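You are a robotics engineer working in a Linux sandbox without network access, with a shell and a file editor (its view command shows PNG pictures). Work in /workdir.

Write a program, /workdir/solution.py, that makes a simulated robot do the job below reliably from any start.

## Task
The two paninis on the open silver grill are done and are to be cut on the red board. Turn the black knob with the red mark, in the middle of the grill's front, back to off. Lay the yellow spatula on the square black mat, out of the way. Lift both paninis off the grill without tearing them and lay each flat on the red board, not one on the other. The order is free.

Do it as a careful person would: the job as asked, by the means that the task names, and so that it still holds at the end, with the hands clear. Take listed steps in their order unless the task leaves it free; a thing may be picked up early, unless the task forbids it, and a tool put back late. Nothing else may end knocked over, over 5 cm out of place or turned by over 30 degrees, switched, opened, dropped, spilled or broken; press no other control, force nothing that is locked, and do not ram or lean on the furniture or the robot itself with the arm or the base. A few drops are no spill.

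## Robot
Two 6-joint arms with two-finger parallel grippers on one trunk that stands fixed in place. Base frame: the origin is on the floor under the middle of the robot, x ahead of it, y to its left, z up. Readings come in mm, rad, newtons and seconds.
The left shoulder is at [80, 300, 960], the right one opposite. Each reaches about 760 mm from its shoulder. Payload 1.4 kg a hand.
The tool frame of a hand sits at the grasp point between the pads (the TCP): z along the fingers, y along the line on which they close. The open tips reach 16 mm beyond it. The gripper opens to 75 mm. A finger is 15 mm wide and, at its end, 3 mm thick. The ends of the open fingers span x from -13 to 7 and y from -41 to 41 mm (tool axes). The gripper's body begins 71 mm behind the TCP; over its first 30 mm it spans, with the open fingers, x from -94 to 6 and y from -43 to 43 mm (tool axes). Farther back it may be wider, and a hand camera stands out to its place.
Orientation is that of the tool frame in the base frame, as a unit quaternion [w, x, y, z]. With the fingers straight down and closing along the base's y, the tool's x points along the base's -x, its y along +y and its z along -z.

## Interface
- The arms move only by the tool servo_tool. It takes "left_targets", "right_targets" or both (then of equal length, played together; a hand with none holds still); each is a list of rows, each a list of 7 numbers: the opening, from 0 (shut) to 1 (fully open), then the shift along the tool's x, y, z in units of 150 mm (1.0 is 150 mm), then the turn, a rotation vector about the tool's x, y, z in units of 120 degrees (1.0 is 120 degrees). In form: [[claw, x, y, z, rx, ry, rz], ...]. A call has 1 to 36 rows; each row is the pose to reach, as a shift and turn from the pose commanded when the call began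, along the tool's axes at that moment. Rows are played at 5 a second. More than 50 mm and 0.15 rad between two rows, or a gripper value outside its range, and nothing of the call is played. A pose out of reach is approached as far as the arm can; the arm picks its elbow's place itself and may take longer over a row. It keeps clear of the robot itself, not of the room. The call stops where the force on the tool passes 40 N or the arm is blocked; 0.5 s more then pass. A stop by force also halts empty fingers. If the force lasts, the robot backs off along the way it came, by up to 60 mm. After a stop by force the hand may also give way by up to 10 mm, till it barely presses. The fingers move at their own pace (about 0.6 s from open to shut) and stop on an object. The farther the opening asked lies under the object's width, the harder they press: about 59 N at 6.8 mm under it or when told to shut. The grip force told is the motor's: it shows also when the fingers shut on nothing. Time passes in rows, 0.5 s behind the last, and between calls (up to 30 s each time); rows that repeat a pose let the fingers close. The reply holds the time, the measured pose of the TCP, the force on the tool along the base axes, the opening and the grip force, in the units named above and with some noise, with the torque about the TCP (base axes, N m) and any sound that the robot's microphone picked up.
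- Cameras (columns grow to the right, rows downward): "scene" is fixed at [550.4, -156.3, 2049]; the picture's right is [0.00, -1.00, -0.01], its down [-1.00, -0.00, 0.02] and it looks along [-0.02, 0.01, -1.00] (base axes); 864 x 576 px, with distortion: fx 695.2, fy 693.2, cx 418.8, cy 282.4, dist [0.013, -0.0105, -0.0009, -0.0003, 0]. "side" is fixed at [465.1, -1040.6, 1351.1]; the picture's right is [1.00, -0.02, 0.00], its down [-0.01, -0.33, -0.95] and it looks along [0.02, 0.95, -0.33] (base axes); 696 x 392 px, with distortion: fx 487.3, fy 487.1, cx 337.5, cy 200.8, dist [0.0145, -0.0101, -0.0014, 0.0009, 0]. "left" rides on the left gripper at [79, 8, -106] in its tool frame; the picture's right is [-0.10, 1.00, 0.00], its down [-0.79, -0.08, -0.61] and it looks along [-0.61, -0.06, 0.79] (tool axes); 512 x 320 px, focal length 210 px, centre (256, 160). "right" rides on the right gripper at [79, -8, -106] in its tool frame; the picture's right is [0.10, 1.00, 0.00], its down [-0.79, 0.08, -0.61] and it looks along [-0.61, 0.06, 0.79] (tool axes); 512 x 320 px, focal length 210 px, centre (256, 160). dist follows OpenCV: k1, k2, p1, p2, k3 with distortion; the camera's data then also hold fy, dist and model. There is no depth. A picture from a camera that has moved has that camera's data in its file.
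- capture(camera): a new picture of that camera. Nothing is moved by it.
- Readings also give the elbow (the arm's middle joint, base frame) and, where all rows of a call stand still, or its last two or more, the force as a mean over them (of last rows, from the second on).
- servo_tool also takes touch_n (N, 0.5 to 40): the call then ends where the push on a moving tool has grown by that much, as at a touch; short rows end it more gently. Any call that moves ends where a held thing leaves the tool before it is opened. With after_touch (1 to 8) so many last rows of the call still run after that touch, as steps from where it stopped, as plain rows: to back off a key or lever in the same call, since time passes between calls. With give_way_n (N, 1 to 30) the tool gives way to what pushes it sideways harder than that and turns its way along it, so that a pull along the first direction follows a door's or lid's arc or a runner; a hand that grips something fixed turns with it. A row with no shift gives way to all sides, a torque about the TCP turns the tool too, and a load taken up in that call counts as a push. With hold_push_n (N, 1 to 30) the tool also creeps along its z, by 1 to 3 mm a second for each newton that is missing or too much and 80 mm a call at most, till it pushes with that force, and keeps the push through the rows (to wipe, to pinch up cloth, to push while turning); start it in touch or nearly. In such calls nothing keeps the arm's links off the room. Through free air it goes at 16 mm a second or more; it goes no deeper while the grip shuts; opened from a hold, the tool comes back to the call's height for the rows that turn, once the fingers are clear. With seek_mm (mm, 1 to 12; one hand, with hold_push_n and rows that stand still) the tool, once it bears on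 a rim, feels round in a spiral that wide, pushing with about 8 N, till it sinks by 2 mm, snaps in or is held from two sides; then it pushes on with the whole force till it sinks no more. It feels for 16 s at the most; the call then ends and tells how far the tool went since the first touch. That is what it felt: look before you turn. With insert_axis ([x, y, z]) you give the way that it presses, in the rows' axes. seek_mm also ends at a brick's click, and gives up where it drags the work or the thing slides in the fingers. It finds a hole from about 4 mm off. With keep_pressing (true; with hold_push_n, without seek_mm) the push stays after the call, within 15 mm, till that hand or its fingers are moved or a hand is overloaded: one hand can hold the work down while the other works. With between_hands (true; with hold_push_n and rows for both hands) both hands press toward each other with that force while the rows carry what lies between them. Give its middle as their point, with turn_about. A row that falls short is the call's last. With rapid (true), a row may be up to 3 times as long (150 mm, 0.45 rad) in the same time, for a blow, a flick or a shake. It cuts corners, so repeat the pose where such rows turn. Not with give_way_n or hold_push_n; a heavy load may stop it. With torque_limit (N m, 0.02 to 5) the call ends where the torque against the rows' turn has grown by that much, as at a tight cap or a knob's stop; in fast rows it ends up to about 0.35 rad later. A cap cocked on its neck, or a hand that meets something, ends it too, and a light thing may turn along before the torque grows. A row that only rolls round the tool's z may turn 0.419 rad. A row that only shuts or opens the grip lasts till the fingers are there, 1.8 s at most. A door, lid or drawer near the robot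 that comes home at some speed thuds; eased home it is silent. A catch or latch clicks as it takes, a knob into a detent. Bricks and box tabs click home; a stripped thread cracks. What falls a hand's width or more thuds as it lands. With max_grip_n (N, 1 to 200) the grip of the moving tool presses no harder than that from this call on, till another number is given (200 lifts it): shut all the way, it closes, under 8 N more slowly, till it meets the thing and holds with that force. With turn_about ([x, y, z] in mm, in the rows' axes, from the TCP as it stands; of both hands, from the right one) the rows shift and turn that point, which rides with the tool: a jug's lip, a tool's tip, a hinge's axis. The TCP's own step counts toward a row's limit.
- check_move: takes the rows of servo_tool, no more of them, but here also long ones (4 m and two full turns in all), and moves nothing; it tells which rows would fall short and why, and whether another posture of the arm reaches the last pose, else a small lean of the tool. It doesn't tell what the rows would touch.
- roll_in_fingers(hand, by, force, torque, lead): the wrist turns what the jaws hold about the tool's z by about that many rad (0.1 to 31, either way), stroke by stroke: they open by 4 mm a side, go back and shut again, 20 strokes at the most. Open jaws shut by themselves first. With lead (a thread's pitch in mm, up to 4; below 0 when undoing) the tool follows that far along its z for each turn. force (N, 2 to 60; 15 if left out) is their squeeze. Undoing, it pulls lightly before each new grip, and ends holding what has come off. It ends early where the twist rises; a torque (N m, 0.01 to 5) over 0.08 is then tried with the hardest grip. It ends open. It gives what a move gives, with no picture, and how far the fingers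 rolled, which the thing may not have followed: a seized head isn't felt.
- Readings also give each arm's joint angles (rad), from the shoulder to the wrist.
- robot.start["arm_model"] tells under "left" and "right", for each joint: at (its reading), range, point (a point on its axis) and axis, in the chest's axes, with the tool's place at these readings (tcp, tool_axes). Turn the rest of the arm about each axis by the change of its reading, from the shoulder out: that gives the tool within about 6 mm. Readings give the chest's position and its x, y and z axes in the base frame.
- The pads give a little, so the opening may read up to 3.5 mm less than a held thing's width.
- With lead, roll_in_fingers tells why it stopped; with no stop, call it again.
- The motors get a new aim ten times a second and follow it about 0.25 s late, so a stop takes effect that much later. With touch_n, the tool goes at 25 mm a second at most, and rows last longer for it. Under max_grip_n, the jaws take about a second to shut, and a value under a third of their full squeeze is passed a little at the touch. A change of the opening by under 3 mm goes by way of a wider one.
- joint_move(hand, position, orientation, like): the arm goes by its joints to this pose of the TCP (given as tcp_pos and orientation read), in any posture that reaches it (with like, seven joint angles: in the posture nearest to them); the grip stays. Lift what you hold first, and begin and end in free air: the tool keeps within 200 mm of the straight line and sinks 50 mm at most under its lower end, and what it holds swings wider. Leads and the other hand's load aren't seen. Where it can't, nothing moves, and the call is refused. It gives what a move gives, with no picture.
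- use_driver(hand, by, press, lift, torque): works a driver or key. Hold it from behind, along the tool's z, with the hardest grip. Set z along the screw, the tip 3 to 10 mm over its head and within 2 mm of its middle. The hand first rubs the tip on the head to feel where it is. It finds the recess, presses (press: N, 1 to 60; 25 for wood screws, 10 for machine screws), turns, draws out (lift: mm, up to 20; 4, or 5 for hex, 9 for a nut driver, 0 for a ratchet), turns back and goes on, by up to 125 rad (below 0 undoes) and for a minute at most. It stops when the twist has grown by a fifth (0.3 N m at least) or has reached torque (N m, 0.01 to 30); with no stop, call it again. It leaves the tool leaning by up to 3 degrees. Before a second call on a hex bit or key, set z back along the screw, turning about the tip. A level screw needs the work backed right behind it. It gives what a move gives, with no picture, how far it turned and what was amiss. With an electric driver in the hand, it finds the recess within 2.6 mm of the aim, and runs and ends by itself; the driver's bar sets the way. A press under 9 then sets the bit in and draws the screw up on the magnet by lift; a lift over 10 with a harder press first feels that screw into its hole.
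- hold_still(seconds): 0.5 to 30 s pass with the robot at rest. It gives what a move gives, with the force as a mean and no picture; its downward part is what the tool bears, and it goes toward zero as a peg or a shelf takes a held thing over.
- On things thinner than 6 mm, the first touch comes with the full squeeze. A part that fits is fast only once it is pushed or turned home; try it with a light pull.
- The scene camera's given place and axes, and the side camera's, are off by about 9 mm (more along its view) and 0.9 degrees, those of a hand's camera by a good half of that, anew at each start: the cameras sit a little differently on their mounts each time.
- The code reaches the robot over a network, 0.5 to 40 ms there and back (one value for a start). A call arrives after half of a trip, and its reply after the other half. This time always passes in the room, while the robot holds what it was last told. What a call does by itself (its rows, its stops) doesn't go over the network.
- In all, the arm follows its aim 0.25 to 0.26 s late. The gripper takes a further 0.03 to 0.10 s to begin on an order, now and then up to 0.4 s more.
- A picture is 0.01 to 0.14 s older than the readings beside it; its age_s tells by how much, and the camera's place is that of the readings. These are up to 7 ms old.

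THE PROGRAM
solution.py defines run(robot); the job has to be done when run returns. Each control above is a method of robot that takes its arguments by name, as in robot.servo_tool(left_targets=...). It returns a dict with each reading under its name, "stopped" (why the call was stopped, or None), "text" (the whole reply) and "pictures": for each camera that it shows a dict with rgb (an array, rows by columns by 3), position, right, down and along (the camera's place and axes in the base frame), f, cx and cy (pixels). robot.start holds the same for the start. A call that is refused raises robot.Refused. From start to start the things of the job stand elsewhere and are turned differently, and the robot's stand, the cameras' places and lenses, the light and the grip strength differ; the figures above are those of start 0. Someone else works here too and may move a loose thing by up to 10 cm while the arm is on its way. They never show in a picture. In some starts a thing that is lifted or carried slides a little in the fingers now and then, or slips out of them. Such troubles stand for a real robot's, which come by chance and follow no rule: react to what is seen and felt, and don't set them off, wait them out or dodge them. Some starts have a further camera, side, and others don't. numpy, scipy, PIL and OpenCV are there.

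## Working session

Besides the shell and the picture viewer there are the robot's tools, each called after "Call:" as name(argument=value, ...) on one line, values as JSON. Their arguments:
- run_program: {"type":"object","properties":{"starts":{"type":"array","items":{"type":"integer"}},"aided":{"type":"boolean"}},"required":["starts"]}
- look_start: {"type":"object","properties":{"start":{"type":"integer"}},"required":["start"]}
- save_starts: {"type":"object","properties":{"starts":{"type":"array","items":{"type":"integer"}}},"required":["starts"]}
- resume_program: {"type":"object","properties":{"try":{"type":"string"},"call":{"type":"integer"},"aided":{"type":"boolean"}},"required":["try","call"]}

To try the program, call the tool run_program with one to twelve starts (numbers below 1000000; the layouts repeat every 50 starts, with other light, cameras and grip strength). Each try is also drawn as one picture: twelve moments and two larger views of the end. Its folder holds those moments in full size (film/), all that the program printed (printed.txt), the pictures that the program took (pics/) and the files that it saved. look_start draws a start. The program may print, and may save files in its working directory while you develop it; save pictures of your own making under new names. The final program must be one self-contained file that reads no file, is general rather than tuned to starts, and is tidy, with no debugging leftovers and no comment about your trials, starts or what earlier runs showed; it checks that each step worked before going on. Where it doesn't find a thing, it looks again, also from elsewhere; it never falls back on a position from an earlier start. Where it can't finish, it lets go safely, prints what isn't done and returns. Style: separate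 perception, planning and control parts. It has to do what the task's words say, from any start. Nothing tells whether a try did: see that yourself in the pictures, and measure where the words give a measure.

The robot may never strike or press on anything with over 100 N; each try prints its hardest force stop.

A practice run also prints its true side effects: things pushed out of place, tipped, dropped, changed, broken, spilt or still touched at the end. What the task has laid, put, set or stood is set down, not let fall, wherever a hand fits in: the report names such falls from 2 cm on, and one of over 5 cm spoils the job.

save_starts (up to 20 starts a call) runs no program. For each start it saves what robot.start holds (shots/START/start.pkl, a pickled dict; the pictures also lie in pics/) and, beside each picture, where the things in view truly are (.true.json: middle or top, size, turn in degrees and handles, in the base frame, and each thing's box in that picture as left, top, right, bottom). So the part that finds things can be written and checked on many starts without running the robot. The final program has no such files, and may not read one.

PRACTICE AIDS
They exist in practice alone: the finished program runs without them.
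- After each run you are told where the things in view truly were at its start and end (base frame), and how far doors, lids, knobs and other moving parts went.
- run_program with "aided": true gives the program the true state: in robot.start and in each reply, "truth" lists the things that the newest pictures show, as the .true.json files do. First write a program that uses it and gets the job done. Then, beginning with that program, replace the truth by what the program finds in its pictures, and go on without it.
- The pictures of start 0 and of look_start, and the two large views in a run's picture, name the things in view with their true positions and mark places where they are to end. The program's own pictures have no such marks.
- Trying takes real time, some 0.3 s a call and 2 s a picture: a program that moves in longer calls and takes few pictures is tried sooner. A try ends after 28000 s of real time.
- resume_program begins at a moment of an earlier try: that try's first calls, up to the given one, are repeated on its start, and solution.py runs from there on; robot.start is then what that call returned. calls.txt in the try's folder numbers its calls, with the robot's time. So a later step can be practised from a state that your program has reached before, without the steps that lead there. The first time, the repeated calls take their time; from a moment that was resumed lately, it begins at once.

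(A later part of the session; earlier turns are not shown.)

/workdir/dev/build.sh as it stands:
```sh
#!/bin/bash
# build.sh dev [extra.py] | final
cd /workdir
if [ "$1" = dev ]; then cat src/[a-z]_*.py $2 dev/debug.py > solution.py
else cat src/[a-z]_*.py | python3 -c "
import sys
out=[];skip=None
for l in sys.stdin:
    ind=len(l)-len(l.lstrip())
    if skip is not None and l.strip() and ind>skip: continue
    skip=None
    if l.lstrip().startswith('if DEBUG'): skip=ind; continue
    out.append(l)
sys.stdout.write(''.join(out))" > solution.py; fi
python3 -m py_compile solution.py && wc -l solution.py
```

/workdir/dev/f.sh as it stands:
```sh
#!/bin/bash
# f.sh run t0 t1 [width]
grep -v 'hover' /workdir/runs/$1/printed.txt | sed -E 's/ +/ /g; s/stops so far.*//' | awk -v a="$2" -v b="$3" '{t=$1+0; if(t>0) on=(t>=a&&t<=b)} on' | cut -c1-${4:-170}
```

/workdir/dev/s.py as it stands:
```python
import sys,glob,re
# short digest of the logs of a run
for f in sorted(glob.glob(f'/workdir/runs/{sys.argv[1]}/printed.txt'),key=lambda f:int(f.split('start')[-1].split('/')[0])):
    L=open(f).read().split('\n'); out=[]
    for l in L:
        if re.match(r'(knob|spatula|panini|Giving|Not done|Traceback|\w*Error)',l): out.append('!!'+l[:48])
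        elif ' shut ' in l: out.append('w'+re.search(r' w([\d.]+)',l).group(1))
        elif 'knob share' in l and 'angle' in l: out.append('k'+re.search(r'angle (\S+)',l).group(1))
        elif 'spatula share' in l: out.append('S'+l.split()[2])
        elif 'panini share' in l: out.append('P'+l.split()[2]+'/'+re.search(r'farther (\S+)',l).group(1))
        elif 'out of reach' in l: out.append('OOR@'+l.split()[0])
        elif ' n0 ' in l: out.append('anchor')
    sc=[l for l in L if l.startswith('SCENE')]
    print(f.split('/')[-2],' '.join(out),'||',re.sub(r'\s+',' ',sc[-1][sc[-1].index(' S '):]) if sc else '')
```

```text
truly, at the end (base frame, mm): function dial middle [512.0, -518.0, 957.0], turned to 0.1 degrees (shut 0.0, open 80.0); high heat spatula middle [499.0, 207.0, 932.0], turned -93.0 degrees; table mat top [507.0, 223.0, 916.0], turned -49.0 degrees; panini middle [601.0, -170.0, 941.0]; board top [550.0, -180.0, 921.0], turned 0.0 degrees; panini middle [467.0, -217.0, 941.0]; heat dial middle [512.0, -590.0, 956.0], turned to 216.0 degrees (shut 0.0, open 216.0); dinner plate middle [550.0, 600.0, 922.0], turned -90.0 degrees; panini grill middle [650.0, -520.0, 974.0], turned -90.0 degrees; left cabinet drawer middle [542.0, 555.0, 778.0], slid to 0.0 (shut 0.0, open 475.0); top right drawer unit drawer middle [542.0, -590.0, 778.0], slid to 0.0 (shut 0.0, open 475.0); table mat middle [507.0, 223.0, 913.0], turned -49.0 degrees; plastic board middle [550.0, -180.0, 915.0], turned 0.0 degrees
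truly, parts that move: function dial turns from 0 (shut) to 80 (open) degrees: 80.5 at the start, 0 to 80.5 on the way, 0.1 at the end; heat dial turns from 0 (shut) to 216 (open) degrees: 216 at the start, 216 to 216 on the way, 216 at the end; top right drawer unit drawer slides from 0 (shut) to 475 (open) mm: 0 at the start, 0 to 0 on the way, 0 at the end; left cabinet drawer slides from 0 (shut) to 475 (open) mm: 0 at the start, 0 to 0 on the way, 0 at the end; second right drawer unit drawer slides from 0 (shut) to 475 (open) mm: 0 at the start, 0 to 0 on the way, 0 at the end; upper grill plate turns from 0 (shut) to 21 (open) degrees: 2.6 at the start, 2.1 to 2.6 on the way, 2.1 at the end; grill lid turns from 0 (shut) to 90 (open) degrees: 90 at the start, 90 to 90 on the way, 90 at the end; middle cabinet drawer slides from 0 (shut) to 475 (open) mm: 0 at the start, 0 to 0 on the way, 0 at the end
                                                                                                                                                                                                                                                                                                                                                                                                                                                                                                                                                                                                                                                                                                                                                                                                                                                                                                                                                                                                                                                                                                                                                                                                                                                                                                                                                                                                                                                                                                                                     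                                                                                                                                                                                                                                                                                                                                                                                                                                                                                                                                                                                                                                                                                                                                                                                                                                                                                                                                                                                                                                                            END

start 337: the program ran to its end; ended at 140 s after 100 calls; force stops 0; side effects: none; picture: runs/038_start337/film.png
truly, at the start (base frame, mm): function dial middle [512.0, -518.0, 957.0], turned to 80.5 degrees (shut 0.0, open 80.0); high heat spatula middle [550.0, -181.0, 936.0], turned -90.0 degrees; table mat top [549.0, 202.0, 916.0], turned -9.0 degrees; panini middle [620.0, -457.0, 1024.0]; board top [550.0, -180.0, 921.0], turned 0.0 degrees; panini middle [616.0, -590.0, 1024.0]; table mat middle [549.0, 202.0, 913.0], turned -9.0 degrees; heat dial middle [512.0, -590.0, 956.0], turned to 216.0 degrees (shut 0.0, open 216.0); dinner plate middle [550.0, 600.0, 922.0], turned -90.0 degrees; top right drawer unit drawer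 middle [542.0, -590.0, 778.0], slid to 0.0 (shut 0.0, open 475.0); panini grill middle [650.0, -520.0, 974.0], turned -90.0 degrees; left cabinet drawer middle [542.0, 555.0, 778.0], slid to 0.0 (shut 0.0, open 475.0); plastic board middle [550.0, -180.0, 915.0], turned 0.0 degrees
truly, at the end (base frame, mm): function dial middle [512.0, -518.0, 957.0], turned to -0.7 degrees (shut 0.0, open 80.0); high heat spatula middle [546.0, 193.0, 932.0], turned -53.0 degrees; table mat top [549.0, 202.0, 916.0], turned -10.0 degrees; panini middle [606.0, -168.0, 941.0]; board top [550.0, -180.0, 921.0], turned 0.0 degrees; panini middle [469.0, -214.0, 941.0]; heat dial middle [512.0, -590.0, 956.0], turned to 216.0 degrees (shut 0.0, open 216.0); dinner plate middle [550.0, 600.0, 922.0], turned -90.0 degrees; panini grill middle [650.0, -520.0, 974.0], turned -90.0 degrees; top right drawer unit drawer middle [542.0, -590.0, 778.0], slid to 0.0 (shut 0.0, open 475.0); table mat middle [549.0, 202.0, 913.0], turned -10.0 degrees; plastic board middle [550.0, -180.0, 915.0], turned 0.0 degrees
truly, parts that move: function dial turns from 0 (shut) to 80 (open) degrees: 80.5 at the start, -0.7 to 80.5 on the way, -0.7 at the end; heat dial turns from 0 (shut) to 216 (open) degrees: 216 at the start, 216 to 216 on the way, 216 at the end; top right drawer unit drawer slides from 0 (shut) to 475 (open) mm: 0 at the start, 0 to 0 on the way, 0 at the end; left cabinet drawer slides from 0 (shut) to 475 (open) mm: 0 at the start, 0 to 0 on the way, 0 at the end; second right drawer unit drawer slides from 0 (shut) to 475 (open) mm: 0 at the start, 0 to 0 on the way, 0 at the end; upper grill plate turns from 0 (shut) to 21 (open) degrees: 2.6 at the start, 2 to 2.6 on the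 way, 2 at the end; grill lid turns from 0 (shut) to 90 (open) degrees: 90 at the start, 90 to 90 on the way, 90 at the end; middle cabinet drawer slides from 0 (shut) to 475 (open) mm: 0 at the start, 0 to 0 on the way, 0 at the end
                                                                                                                                                                                                                                                                                                                                                                                                                                                                                                                                                                                                                                                                                                                                                                                                                                                                                                                                                                                                                                                                                                                                                                                                                                                                                                                                                                                                                                                                                                                                                                                                                                                                                                                                                                                                                                                                                                                                                                                                                                                                                                                                                                                                                                                      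                                                                                                                                                                                                                                                                                                                                           END

start 338: the program ran to its end; ended at 151 s after 104 calls; force stops 0; side effects: none; picture: runs/038_start338/film.png
truly, at the start (base frame, mm): function dial middle [512.0, -518.0, 957.0], turned to 80.5 degrees (shut 0.0, open 80.0); high heat spatula middle [550.0, -181.0, 936.0], turned -90.0 degrees; table mat top [525.0, 159.0, 916.0], turned -4.0 degrees; panini middle [620.0, -457.0, 1024.0]; board top [550.0, -180.0, 921.0], turned 0.0 degrees; panini middle [616.0, -590.0, 1024.0]; table mat middle [525.0, 159.0, 913.0], turned -4.0 degrees; heat dial middle [512.0, -590.0, 956.0], turned to 216.0 degrees (shut 0.0, open 216.0); dinner plate middle [550.0, 600.0, 922.0], turned -90.0 degrees; top right drawer unit drawer middle [542.0, -590.0, 778.0], slid to 0.0 (shut 0.0, open 475.0); panini grill middle [650.0, -520.0, 974.0], turned -90.0 degrees; left cabinet drawer middle [542.0, 555.0, 778.0], slid to 0.0 (shut 0.0, open 475.0); plastic board middle [550.0, -180.0, 915.0], turned 0.0 degrees
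truly, at the end (base frame, mm): function dial middle [512.0, -518.0, 957.0], turned to -0.3 degrees (shut 0.0, open 80.0); high heat spatula middle [518.0, 148.0, 932.0], turned -51.0 degrees; table mat top [525.0, 159.0, 916.0], turned -4.0 degrees; panini middle [602.0, -167.0, 941.0]; board top [550.0, -180.0, 921.0], turned 0.0 degrees; panini middle [464.0, -203.0, 941.0]; heat dial middle [512.0, -590.0, 956.0], turned to 216.0 degrees (shut 0.0, open 216.0); dinner plate middle [550.0, 600.0, 922.0], turned -90.0 degrees; panini grill middle [650.0, -520.0, 974.0], turned -90.0 degrees; left cabinet drawer middle [542.0, 555.0, 778.0], slid to 0.0 (shut 0.0, open 475.0); top right drawer unit drawer middle [542.0, -590.0, 778.0], slid to 0.0 (shut 0.0, open 475.0); plastic board middle [550.0, -180.0, 915.0], turned 0.0 degrees
truly, parts that move: function dial turns from 0 (shut) to 80 (open) degrees: 80.5 at the start, -0.4 to 80.5 on the way, -0.3 at the end; heat dial turns from 0 (shut) to 216 (open) degrees: 216 at the start, 216 to 216 on the way, 216 at the end; top right drawer unit drawer slides from 0 (shut) to 475 (open) mm: 0 at the start, 0 to 0 on the way, 0 at the end; left cabinet drawer slides from 0 (shut) to 475 (open) mm: 0 at the start, 0 to 0 on the way, 0 at the end; second right drawer unit drawer slides from 0 (shut) to 475 (open) mm: 0 at the start, 0 to 0 on the way, 0 at the end; upper grill plate turns from 0 (shut) to 21 (open) degrees: 2.6 at the start, 2.1 to 2.6 on the way, 2.1 at the end; grill lid turns from 0 (shut) to 90 (open) degrees: 90 at the start, 90 to 90 on the way, 90 at the end; middle cabinet drawer slides from 0 (shut) to 475 (open) mm: 0 at the start, 0 to 0 on the way, 0 at the end
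                                                                                                                                                                                                                                                                                                                                                                                                                                                                                                                                                                                                                                                                                                                                                                                                                                                                                                                                                                                                                                                                                                                                                                                                                                                                                                                                                                                                                                                                                                                                                                                                                                                                                                                                                                                                                                                                                                                                                                                                                                                                                                                                                                                                                                                                                                                                                                                                                                                                                                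                                                                                                 END

start 339: the program ran to its end; ended at 150 s after 104 calls; force stops 0; side effects: none; picture: runs/038_start339/film.png
truly, at the start (base frame, mm): function dial middle [512.0, -518.0, 957.0], turned to 80.5 degrees (shut 0.0, open 80.0); high heat spatula middle [550.0, -181.0, 936.0], turned -90.0 degrees; table mat top [515.0, 207.0, 916.0], turned 16.0 degrees; panini middle [620.0, -457.0, 1024.0]; board top [550.0, -180.0, 921.0], turned 0.0 degrees; panini middle [616.0, -590.0, 1024.0]; table mat middle [515.0, 207.0, 913.0], turned 16.0 degrees; heat dial middle [512.0, -590.0, 956.0], turned to 216.0 degrees (shut 0.0, open 216.0); dinner plate middle [550.0, 600.0, 922.0], turned -90.0 degrees; panini grill middle [650.0, -520.0, 974.0], turned -90.0 degrees; top right drawer unit drawer middle [542.0, -590.0, 778.0], slid to 0.0 (shut 0.0, open 475.0); plastic board middle [550.0, -180.0, 915.0], turned 0.0 degrees; left cabinet drawer middle [542.0, 555.0, 778.0], slid to 0.0 (shut 0.0, open 475.0)
truly, at the end (base frame, mm): function dial middle [512.0, -518.0, 957.0], turned to -0.7 degrees (shut 0.0, open 80.0); high heat spatula middle [516.0, 185.0, 932.0], turned -29.0 degrees; table mat top [514.0, 200.0, 916.0], turned 16.0 degrees; panini middle [612.0, -176.0, 941.0]; board top [550.0, -180.0, 921.0], turned 0.0 degrees; panini middle [467.0, -209.0, 941.0]; heat dial middle [512.0, -590.0, 956.0], turned to 216.0 degrees (shut 0.0, open 216.0); dinner plate middle [550.0, 600.0, 922.0], turned -90.0 degrees; panini grill middle [650.0, -520.0, 974.0], turned -90.0 degrees; top right drawer unit drawer middle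 [542.0, -590.0, 778.0], slid to 0.0 (shut 0.0, open 475.0); table mat middle [514.0, 200.0, 913.0], turned 16.0 degrees; plastic board middle [550.0, -180.0, 915.0], turned 0.0 degrees
truly, parts that move: function dial turns from 0 (shut) to 80 (open) degrees: 80.5 at the start, -0.7 to 80.5 on the way, -0.7 at the end; heat dial turns from 0 (shut) to 216 (open) degrees: 216 at the start, 216 to 216 on the way, 216 at the end; top right drawer unit drawer slides from 0 (shut) to 475 (open) mm: 0 at the start, 0 to 0 on the way, 0 at the end; left cabinet drawer slides from 0 (shut) to 475 (open) mm: 0 at the start, 0 to 0 on the way, 0 at the end; second right drawer unit drawer slides from 0 (shut) to 475 (open) mm: 0 at the start, 0 to 0 on the way, 0 at the end; upper grill plate turns from 0 (shut) to 21 (open) degrees: 2.6 at the start, 2.1 to 2.6 on the way, 2.1 at the end; grill lid turns from 0 (shut) to 90 (open) degrees: 90 at the start, 90 to 90 on the way, 90 at the end; middle cabinet drawer slides from 0 (shut) to 475 (open) mm: 0 at the start, 0 to 0 on the way, 0 at the end
                                                                                                                                                                                                                                                                                                                                                                                                                                                                                                                                                                                                                                                                                                                                                                                                                                                                                                                                                                                                                                                                                                                                                                                                                                                                                                                                       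                                                                                                                                                                                                                                                                                                                                                                                                                                                                                                                                                                                                                                                                                                                                                                                                                                                                                                                                                                                                                                                                                                                                                                                                                                                          END

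start 319: the program ran to its end; ended at 156 s after 109 calls; force stops 0; side effects: none; picture: runs/038_start319/film.png
truly, at the start (base frame, mm): function dial middle [512.0, -518.0, 957.0], turned to 80.5 degrees (shut 0.0, open 80.0); high heat spatula middle [550.0, -181.0, 936.0], turned -90.0 degrees; table mat top [539.0, 194.0, 916.0], turned 3.0 degrees; panini middle [620.0, -457.0, 1024.0]; board top [550.0, -180.0, 921.0], turned 0.0 degrees; panini middle [616.0, -590.0, 1024.0]; table mat middle [539.0, 194.0, 913.0], turned 3.0 degrees; heat dial middle [512.0, -590.0, 956.0], turned to 216.0 degrees (shut 0.0, open 216.0); dinner plate middle [550.0, 600.0, 922.0], turned -90.0 degrees; panini grill middle [650.0, -520.0, 974.0], turned -90.0 degrees; top right drawer unit drawer middle [542.0, -590.0, 778.0], slid to 0.0 (shut 0.0, open 475.0); plastic board middle [550.0, -180.0, 915.0], turned 0.0 degrees; left cabinet drawer middle [542.0, 555.0, 778.0], slid to 0.0 (shut 0.0, open 475.0)
truly, at the end (base frame, mm): function dial middle [512.0, -518.0, 957.0], turned to -0.6 degrees (shut 0.0, open 80.0); high heat spatula middle [551.0, 181.0, 932.0], turned -43.0 degrees; table mat top [540.0, 188.0, 916.0], turned 3.0 degrees; panini middle [613.0, -178.0, 941.0]; board top [550.0, -180.0, 921.0], turned 0.0 degrees; panini middle [475.0, -206.0, 941.0]; heat dial middle [512.0, -590.0, 956.0], turned to 216.0 degrees (shut 0.0, open 216.0); dinner plate middle [550.0, 600.0, 922.0], turned -90.0 degrees; panini grill middle [650.0, -520.0, 974.0], turned -90.0 degrees; top right drawer unit drawer middle [542.0, -590.0, 778.0], slid to 0.0 (shut 0.0, open 475.0); drip drawer middle [660.0, -632.0, 929.0], slid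 to 0.0 (shut 0.0, open 95.0); plastic board middle [550.0, -180.0, 915.0], turned 0.0 degrees; table mat middle [540.0, 188.0, 913.0], turned 3.0 degrees
truly, parts that move: function dial turns from 0 (shut) to 80 (open) degrees: 80.5 at the start, -1.7 to 80.5 on the way, -0.6 at the end; heat dial turns from 0 (shut) to 216 (open) degrees: 216 at the start, 216 to 216 on the way, 216 at the end; top right drawer unit drawer slides from 0 (shut) to 475 (open) mm: 0 at the start, 0 to 0 on the way, 0 at the end; left cabinet drawer slides from 0 (shut) to 475 (open) mm: 0 at the start, 0 to 0 on the way, 0 at the end; drip drawer slides from 0 (shut) to 95 (open) mm: 0 at the start, 0 to 0 on the way, 0 at the end; second right drawer unit drawer slides from 0 (shut) to 475 (open) mm: 0 at the start, 0 to 0 on the way, 0 at the end; upper grill plate turns from 0 (shut) to 21 (open) degrees: 2.6 at the start, 2.1 to 2.6 on the way, 2.1 at the end; grill lid turns from 0 (shut) to 90 (open) degrees: 90 at the start, 90 to 90 on the way, 90 at the end
                                                                                                                                                                                                                                                                                                                                                                                                                                                                                                                                                                                                                                                                                                                                                                                                                                                                                                                                                                                                                                                                                                                                                                                                                                                                                                                                                                                 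                                                                                                                                                                                                                                                                                                                                                                                                                                                                                                                                                                                                                                                                                                                                                                                                                                                                                                                                                                                                                                                                                                                                                                                                                END

start 300: the program ran to its end; ended at 147 s after 103 calls; force stops 0; side effects: none; picture: runs/038_start300/film.png
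truly, at the start (base frame, mm): function dial middle [512.0, -518.0, 957.0], turned to 80.5 degrees (shut 0.0, open 80.0); high heat spatula middle [550.0, -181.0, 936.0], turned -90.0 degrees; table mat top [571.0, 160.0, 916.0], turned 171.0 degrees; panini middle [620.0, -457.0, 1024.0]; board top [550.0, -180.0, 921.0], turned 0.0 degrees; panini middle [616.0, -590.0, 1024.0]; heat dial middle [512.0, -590.0, 956.0], turned to 216.0 degrees (shut 0.0, open 216.0); table mat middle [571.0, 160.0, 913.0], turned 171.0 degrees; dinner plate middle [550.0, 600.0, 922.0], turned -90.0 degrees; top right drawer unit drawer middle [542.0, -590.0, 778.0], slid to 0.0 (shut 0.0, open 475.0); panini grill middle [650.0, -520.0, 974.0], turned -90.0 degrees; left cabinet drawer middle [542.0, 555.0, 778.0], slid to 0.0 (shut 0.0, open 475.0); plastic board middle [550.0, -180.0, 915.0], turned 0.0 degrees
truly, at the end (base frame, mm): function dial middle [512.0, -518.0, 957.0], turned to 0.0 degrees (shut 0.0, open 80.0); high heat spatula middle [570.0, 144.0, 932.0], turned -53.0 degrees; table mat top [571.0, 160.0, 916.0], turned 171.0 degrees; panini middle [611.0, -175.0, 941.0]; board top [550.0, -180.0, 921.0], turned 0.0 degrees; panini middle [471.0, -200.0, 941.0]; heat dial middle [512.0, -590.0, 956.0], turned to 216.0 degrees (shut 0.0, open 216.0); dinner plate middle [550.0, 600.0, 922.0], turned -90.0 degrees; panini grill middle [650.0, -520.0, 974.0], turned -90.0 degrees; left cabinet drawer middle [542.0, 555.0, 778.0], slid to 0.0 (shut 0.0, open 475.0); top right drawer unit drawer middle [542.0, -590.0, 778.0], slid to 0.0 (shut 0.0, open 475.0); plastic board middle [550.0, -180.0, 915.0], turned 0.0 degrees
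truly, parts that move: function dial turns from 0 (shut) to 80 (open) degrees: 80.5 at the start, -0 to 80.5 on the way, 0 at the end; heat dial turns from 0 (shut) to 216 (open) degrees: 216 at the start, 216 to 216 on the way, 216 at the end; top right drawer unit drawer slides from 0 (shut) to 475 (open) mm: 0 at the start, 0 to 0 on the way, 0 at the end; left cabinet drawer slides from 0 (shut) to 475 (open) mm: 0 at the start, 0 to 0 on the way, 0 at the end; second right drawer unit drawer slides from 0 (shut) to 475 (open) mm: 0 at the start, 0 to 0 on the way, 0 at the end; upper grill plate turns from 0 (shut) to 21 (open) degrees: 2.6 at the start, 2 to 2.6 on the way, 2 at the end; grill lid turns from 0 (shut) to 90 (open) degrees: 90 at the start, 90 to 90 on the way, 90 at the end; middle cabinet drawer slides from 0 (shut) to 475 (open) mm: 0 at the start, 0 to 0 on the way, 0 at the end
                                                                                                                                                                                                                                                                                                                                                                                                                                                                                                                                                                                                                                                                                                                                                                                                                                                                                                                                                                                                                                                                                                                                                                                                                                                                                                                                                                                                                                                                                                                                          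                                                                                                                                                                                                                                                                                                                                                                                                                                                                                                                                                                                                                                                                                                                                                                                                                                                                                                                                                                                                                                                       END
```

```bash
cd /workdir; python3 dev/s.py '038_*' | cut -c1-230; dev/f.sh 038_start334 124 138 110 | grep -v pic
```

```text
038_start300 k82.0 k81.0 w8.4 k-3.0 S90/62/59/33 w18.0 S88/74/74/66 w19.1 P0.82/-3.3 w57.0 w50.5 P0.82/-11.1 w53.1 w57.8 w51.1 ||  S [572 129 916]127 16 [('[ 613 -185 921]-31', 26), ('[ 470 -207 921]-44', 27)]
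038_start319 k83.0 k82.0 w8.6 k-2.0 S97/54/68/43 w17.9 S90/93/74/55 w19.0 P0.89/-12.3 w55.7 w57.4 w52.4 P0.82/-7.0 w51.1 w57.8 w50.7 ||  S [561 178 916]135 19 [('[ 615 -185 921]-34', 24), ('[ 477 -210 921]-43', 25)]
038_start334 k85.0 k80.0 w7.8 k-2.0 S99/52/57/32 w17.8 S100/78/63/52 w19.1 P0.81/-7.8 w50.9 w58.1 w51.1 P0.88/7.2 w54.2 w56.4 w51.3 ||  S [556 166 916]128 8 [('[ 594 -139 921]-36', 28), ('[ 453 -168 921]-36', 29)]
038_start335 k83.0 k81.0 w8.3 k-1.0 S96/61/58/32 w17.9 S91/93/90/32 w19.5 P0.80/-11.2 w55.9 w58.4 w58.0 w50.7 P0.85/-14.0 w56.8 w50.3 ||  S [497 200 916]88 22 [('[ 600 -176 921]-40', 33), ('[ 465 -222 921]-34', 32)]
038_start336 k83.0 k82.0 w8.6 k-3.0 S94/65/82/37 w17.9 S91/81/81/56 w19.5 P0.91/-11.4 w55.0 w56.9 w51.9 P0.76/-11.6 w57.3 w49.9 ||  S [522 114 916]119 13 [('[ 610 -212 921]-29', 36), ('[ 475 -261 921]-41', 13)]
038_start337 k83.0 k82.0 w8.6 k-4.0 S100/70/85/30 w18.2 S94/74/49/58 w19.2 P0.81/-2.0 w57.9 w49.3 P0.89/-5.8 w52.5 w55.4 w49.0 ||  S [542 184 916]127 20 [('[ 603 -172 921]-31', 26), ('[ 467 -217 921]-26', 25)]
038_start338 k83.0 k82.0 w8.2 k-2.0 S98/56/60/34 w17.8 S88/78/71/65 w19.4 P0.91/-2.5 w53.4 w60.2 w50.9 P0.88/-5.3 w57.6 w50.9 ||  S [508 145 916]129 17 [('[ 598 -168 921]-36', 36), ('[ 459 -204 921]-45', 32)]
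038_start339 k82.0 k82.0 w7.8 k-2.0 S100/58/61/40 w17.8 S91/92/72/54 w19.5 P0.89/-12.1 w54.0 w59.8 w53.0 P0.82/-8.6 w58.8 w51.5 ||  S [523 172 916]151 17 [('[ 612 -183 921]-34', 38), ('[ 466 -214 921]-48', 37)]
124.7 r travel n11 p[ 549 -514 1050] e[-1.2 -0.1 1.5] 0.5d F[ 2 -1 2] M[ 2 12 6] w75.0 g0.1 A550,-180,915 
 panini share 0.88 [ 6.6 4.1 -16.1] farther 7.2 [ 0.3 5.4 -3.9]
126.0 r move n3 p[ 556 -511 1016] e[-2. 0.1 7.2] 0.4d F[0 0 2] M[ 2 14 7] w75.0 g0.0 
126.7 r settle n1 p[ 558 -512 1012] e[ 0.5 -0.9 3.1] 0.8d F[1 0 2] M[2 9 5] w75.0 g0.1 
127.4 r settle n1 p[ 560 -511 1010] e[2.2 0.8 1.7] 0.8d F[-6 2 0] M[6 2 7] w74.9 g0.0 
128.6 r move n3 p[ 565 -518 1006] e[-2.4 3.4 -2.7] 1.3d F[-6 2 -1] M[ 4 8 -4] w75.0 g0.2 
129.3 r settle n1 p[ 567 -520 1005] e[-0.3 1. -3.9] 0.9d F[-6 3 0] M[-12 -5 -21] w75.0 g0.1 
130.0 r settle n1 p[ 567 -520 1005] e[-0.4 1. -3.8] 0.8d F[-4 4 0] M[ -9 4 -22] w75.0 g0.4 
131.7 r move n6 p[ 568 -522 1006] e[-25.2 25.1 -2.7] 7.1d F[-17 12 4] M[-21 3 -60] w75.0 g0.3 K0.3 
132.8 r move n3 p[ 566 -518 1006] e[ 1.5 -0.1 -6.5] 1.1d F[ 7 -2 1] M[ 7 10 6] w75.0 g0.0 
133.6 r settle n1 p[ 563 -518 1012] e[-0.9 -0.2 -0.6] 0.1d F[ 4 -2 1] M[3 4 6] w75.0 g0.0 
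135.5 r move n7 p[ 590 -545 1022] e[-3.2 2.8 9.6] 1.5d F[-6 3 -2] M[-3 -6 -6] w75.0 g0.4 P624,-593,1024 
136.2 r settle n1 p[ 594 -549 1017] e[ 0.7 -1.5 4.1] 0.7d F[-12 5 -3] M[-8 -2 -8] w75.0 g0.3 P627,-594,1024 
```

```bash
cd /workdir; dev/build.sh final; awk 'length>100' solution.py; grep -c DEBUG solution.py
```

```text
1544 solution.py
0
```

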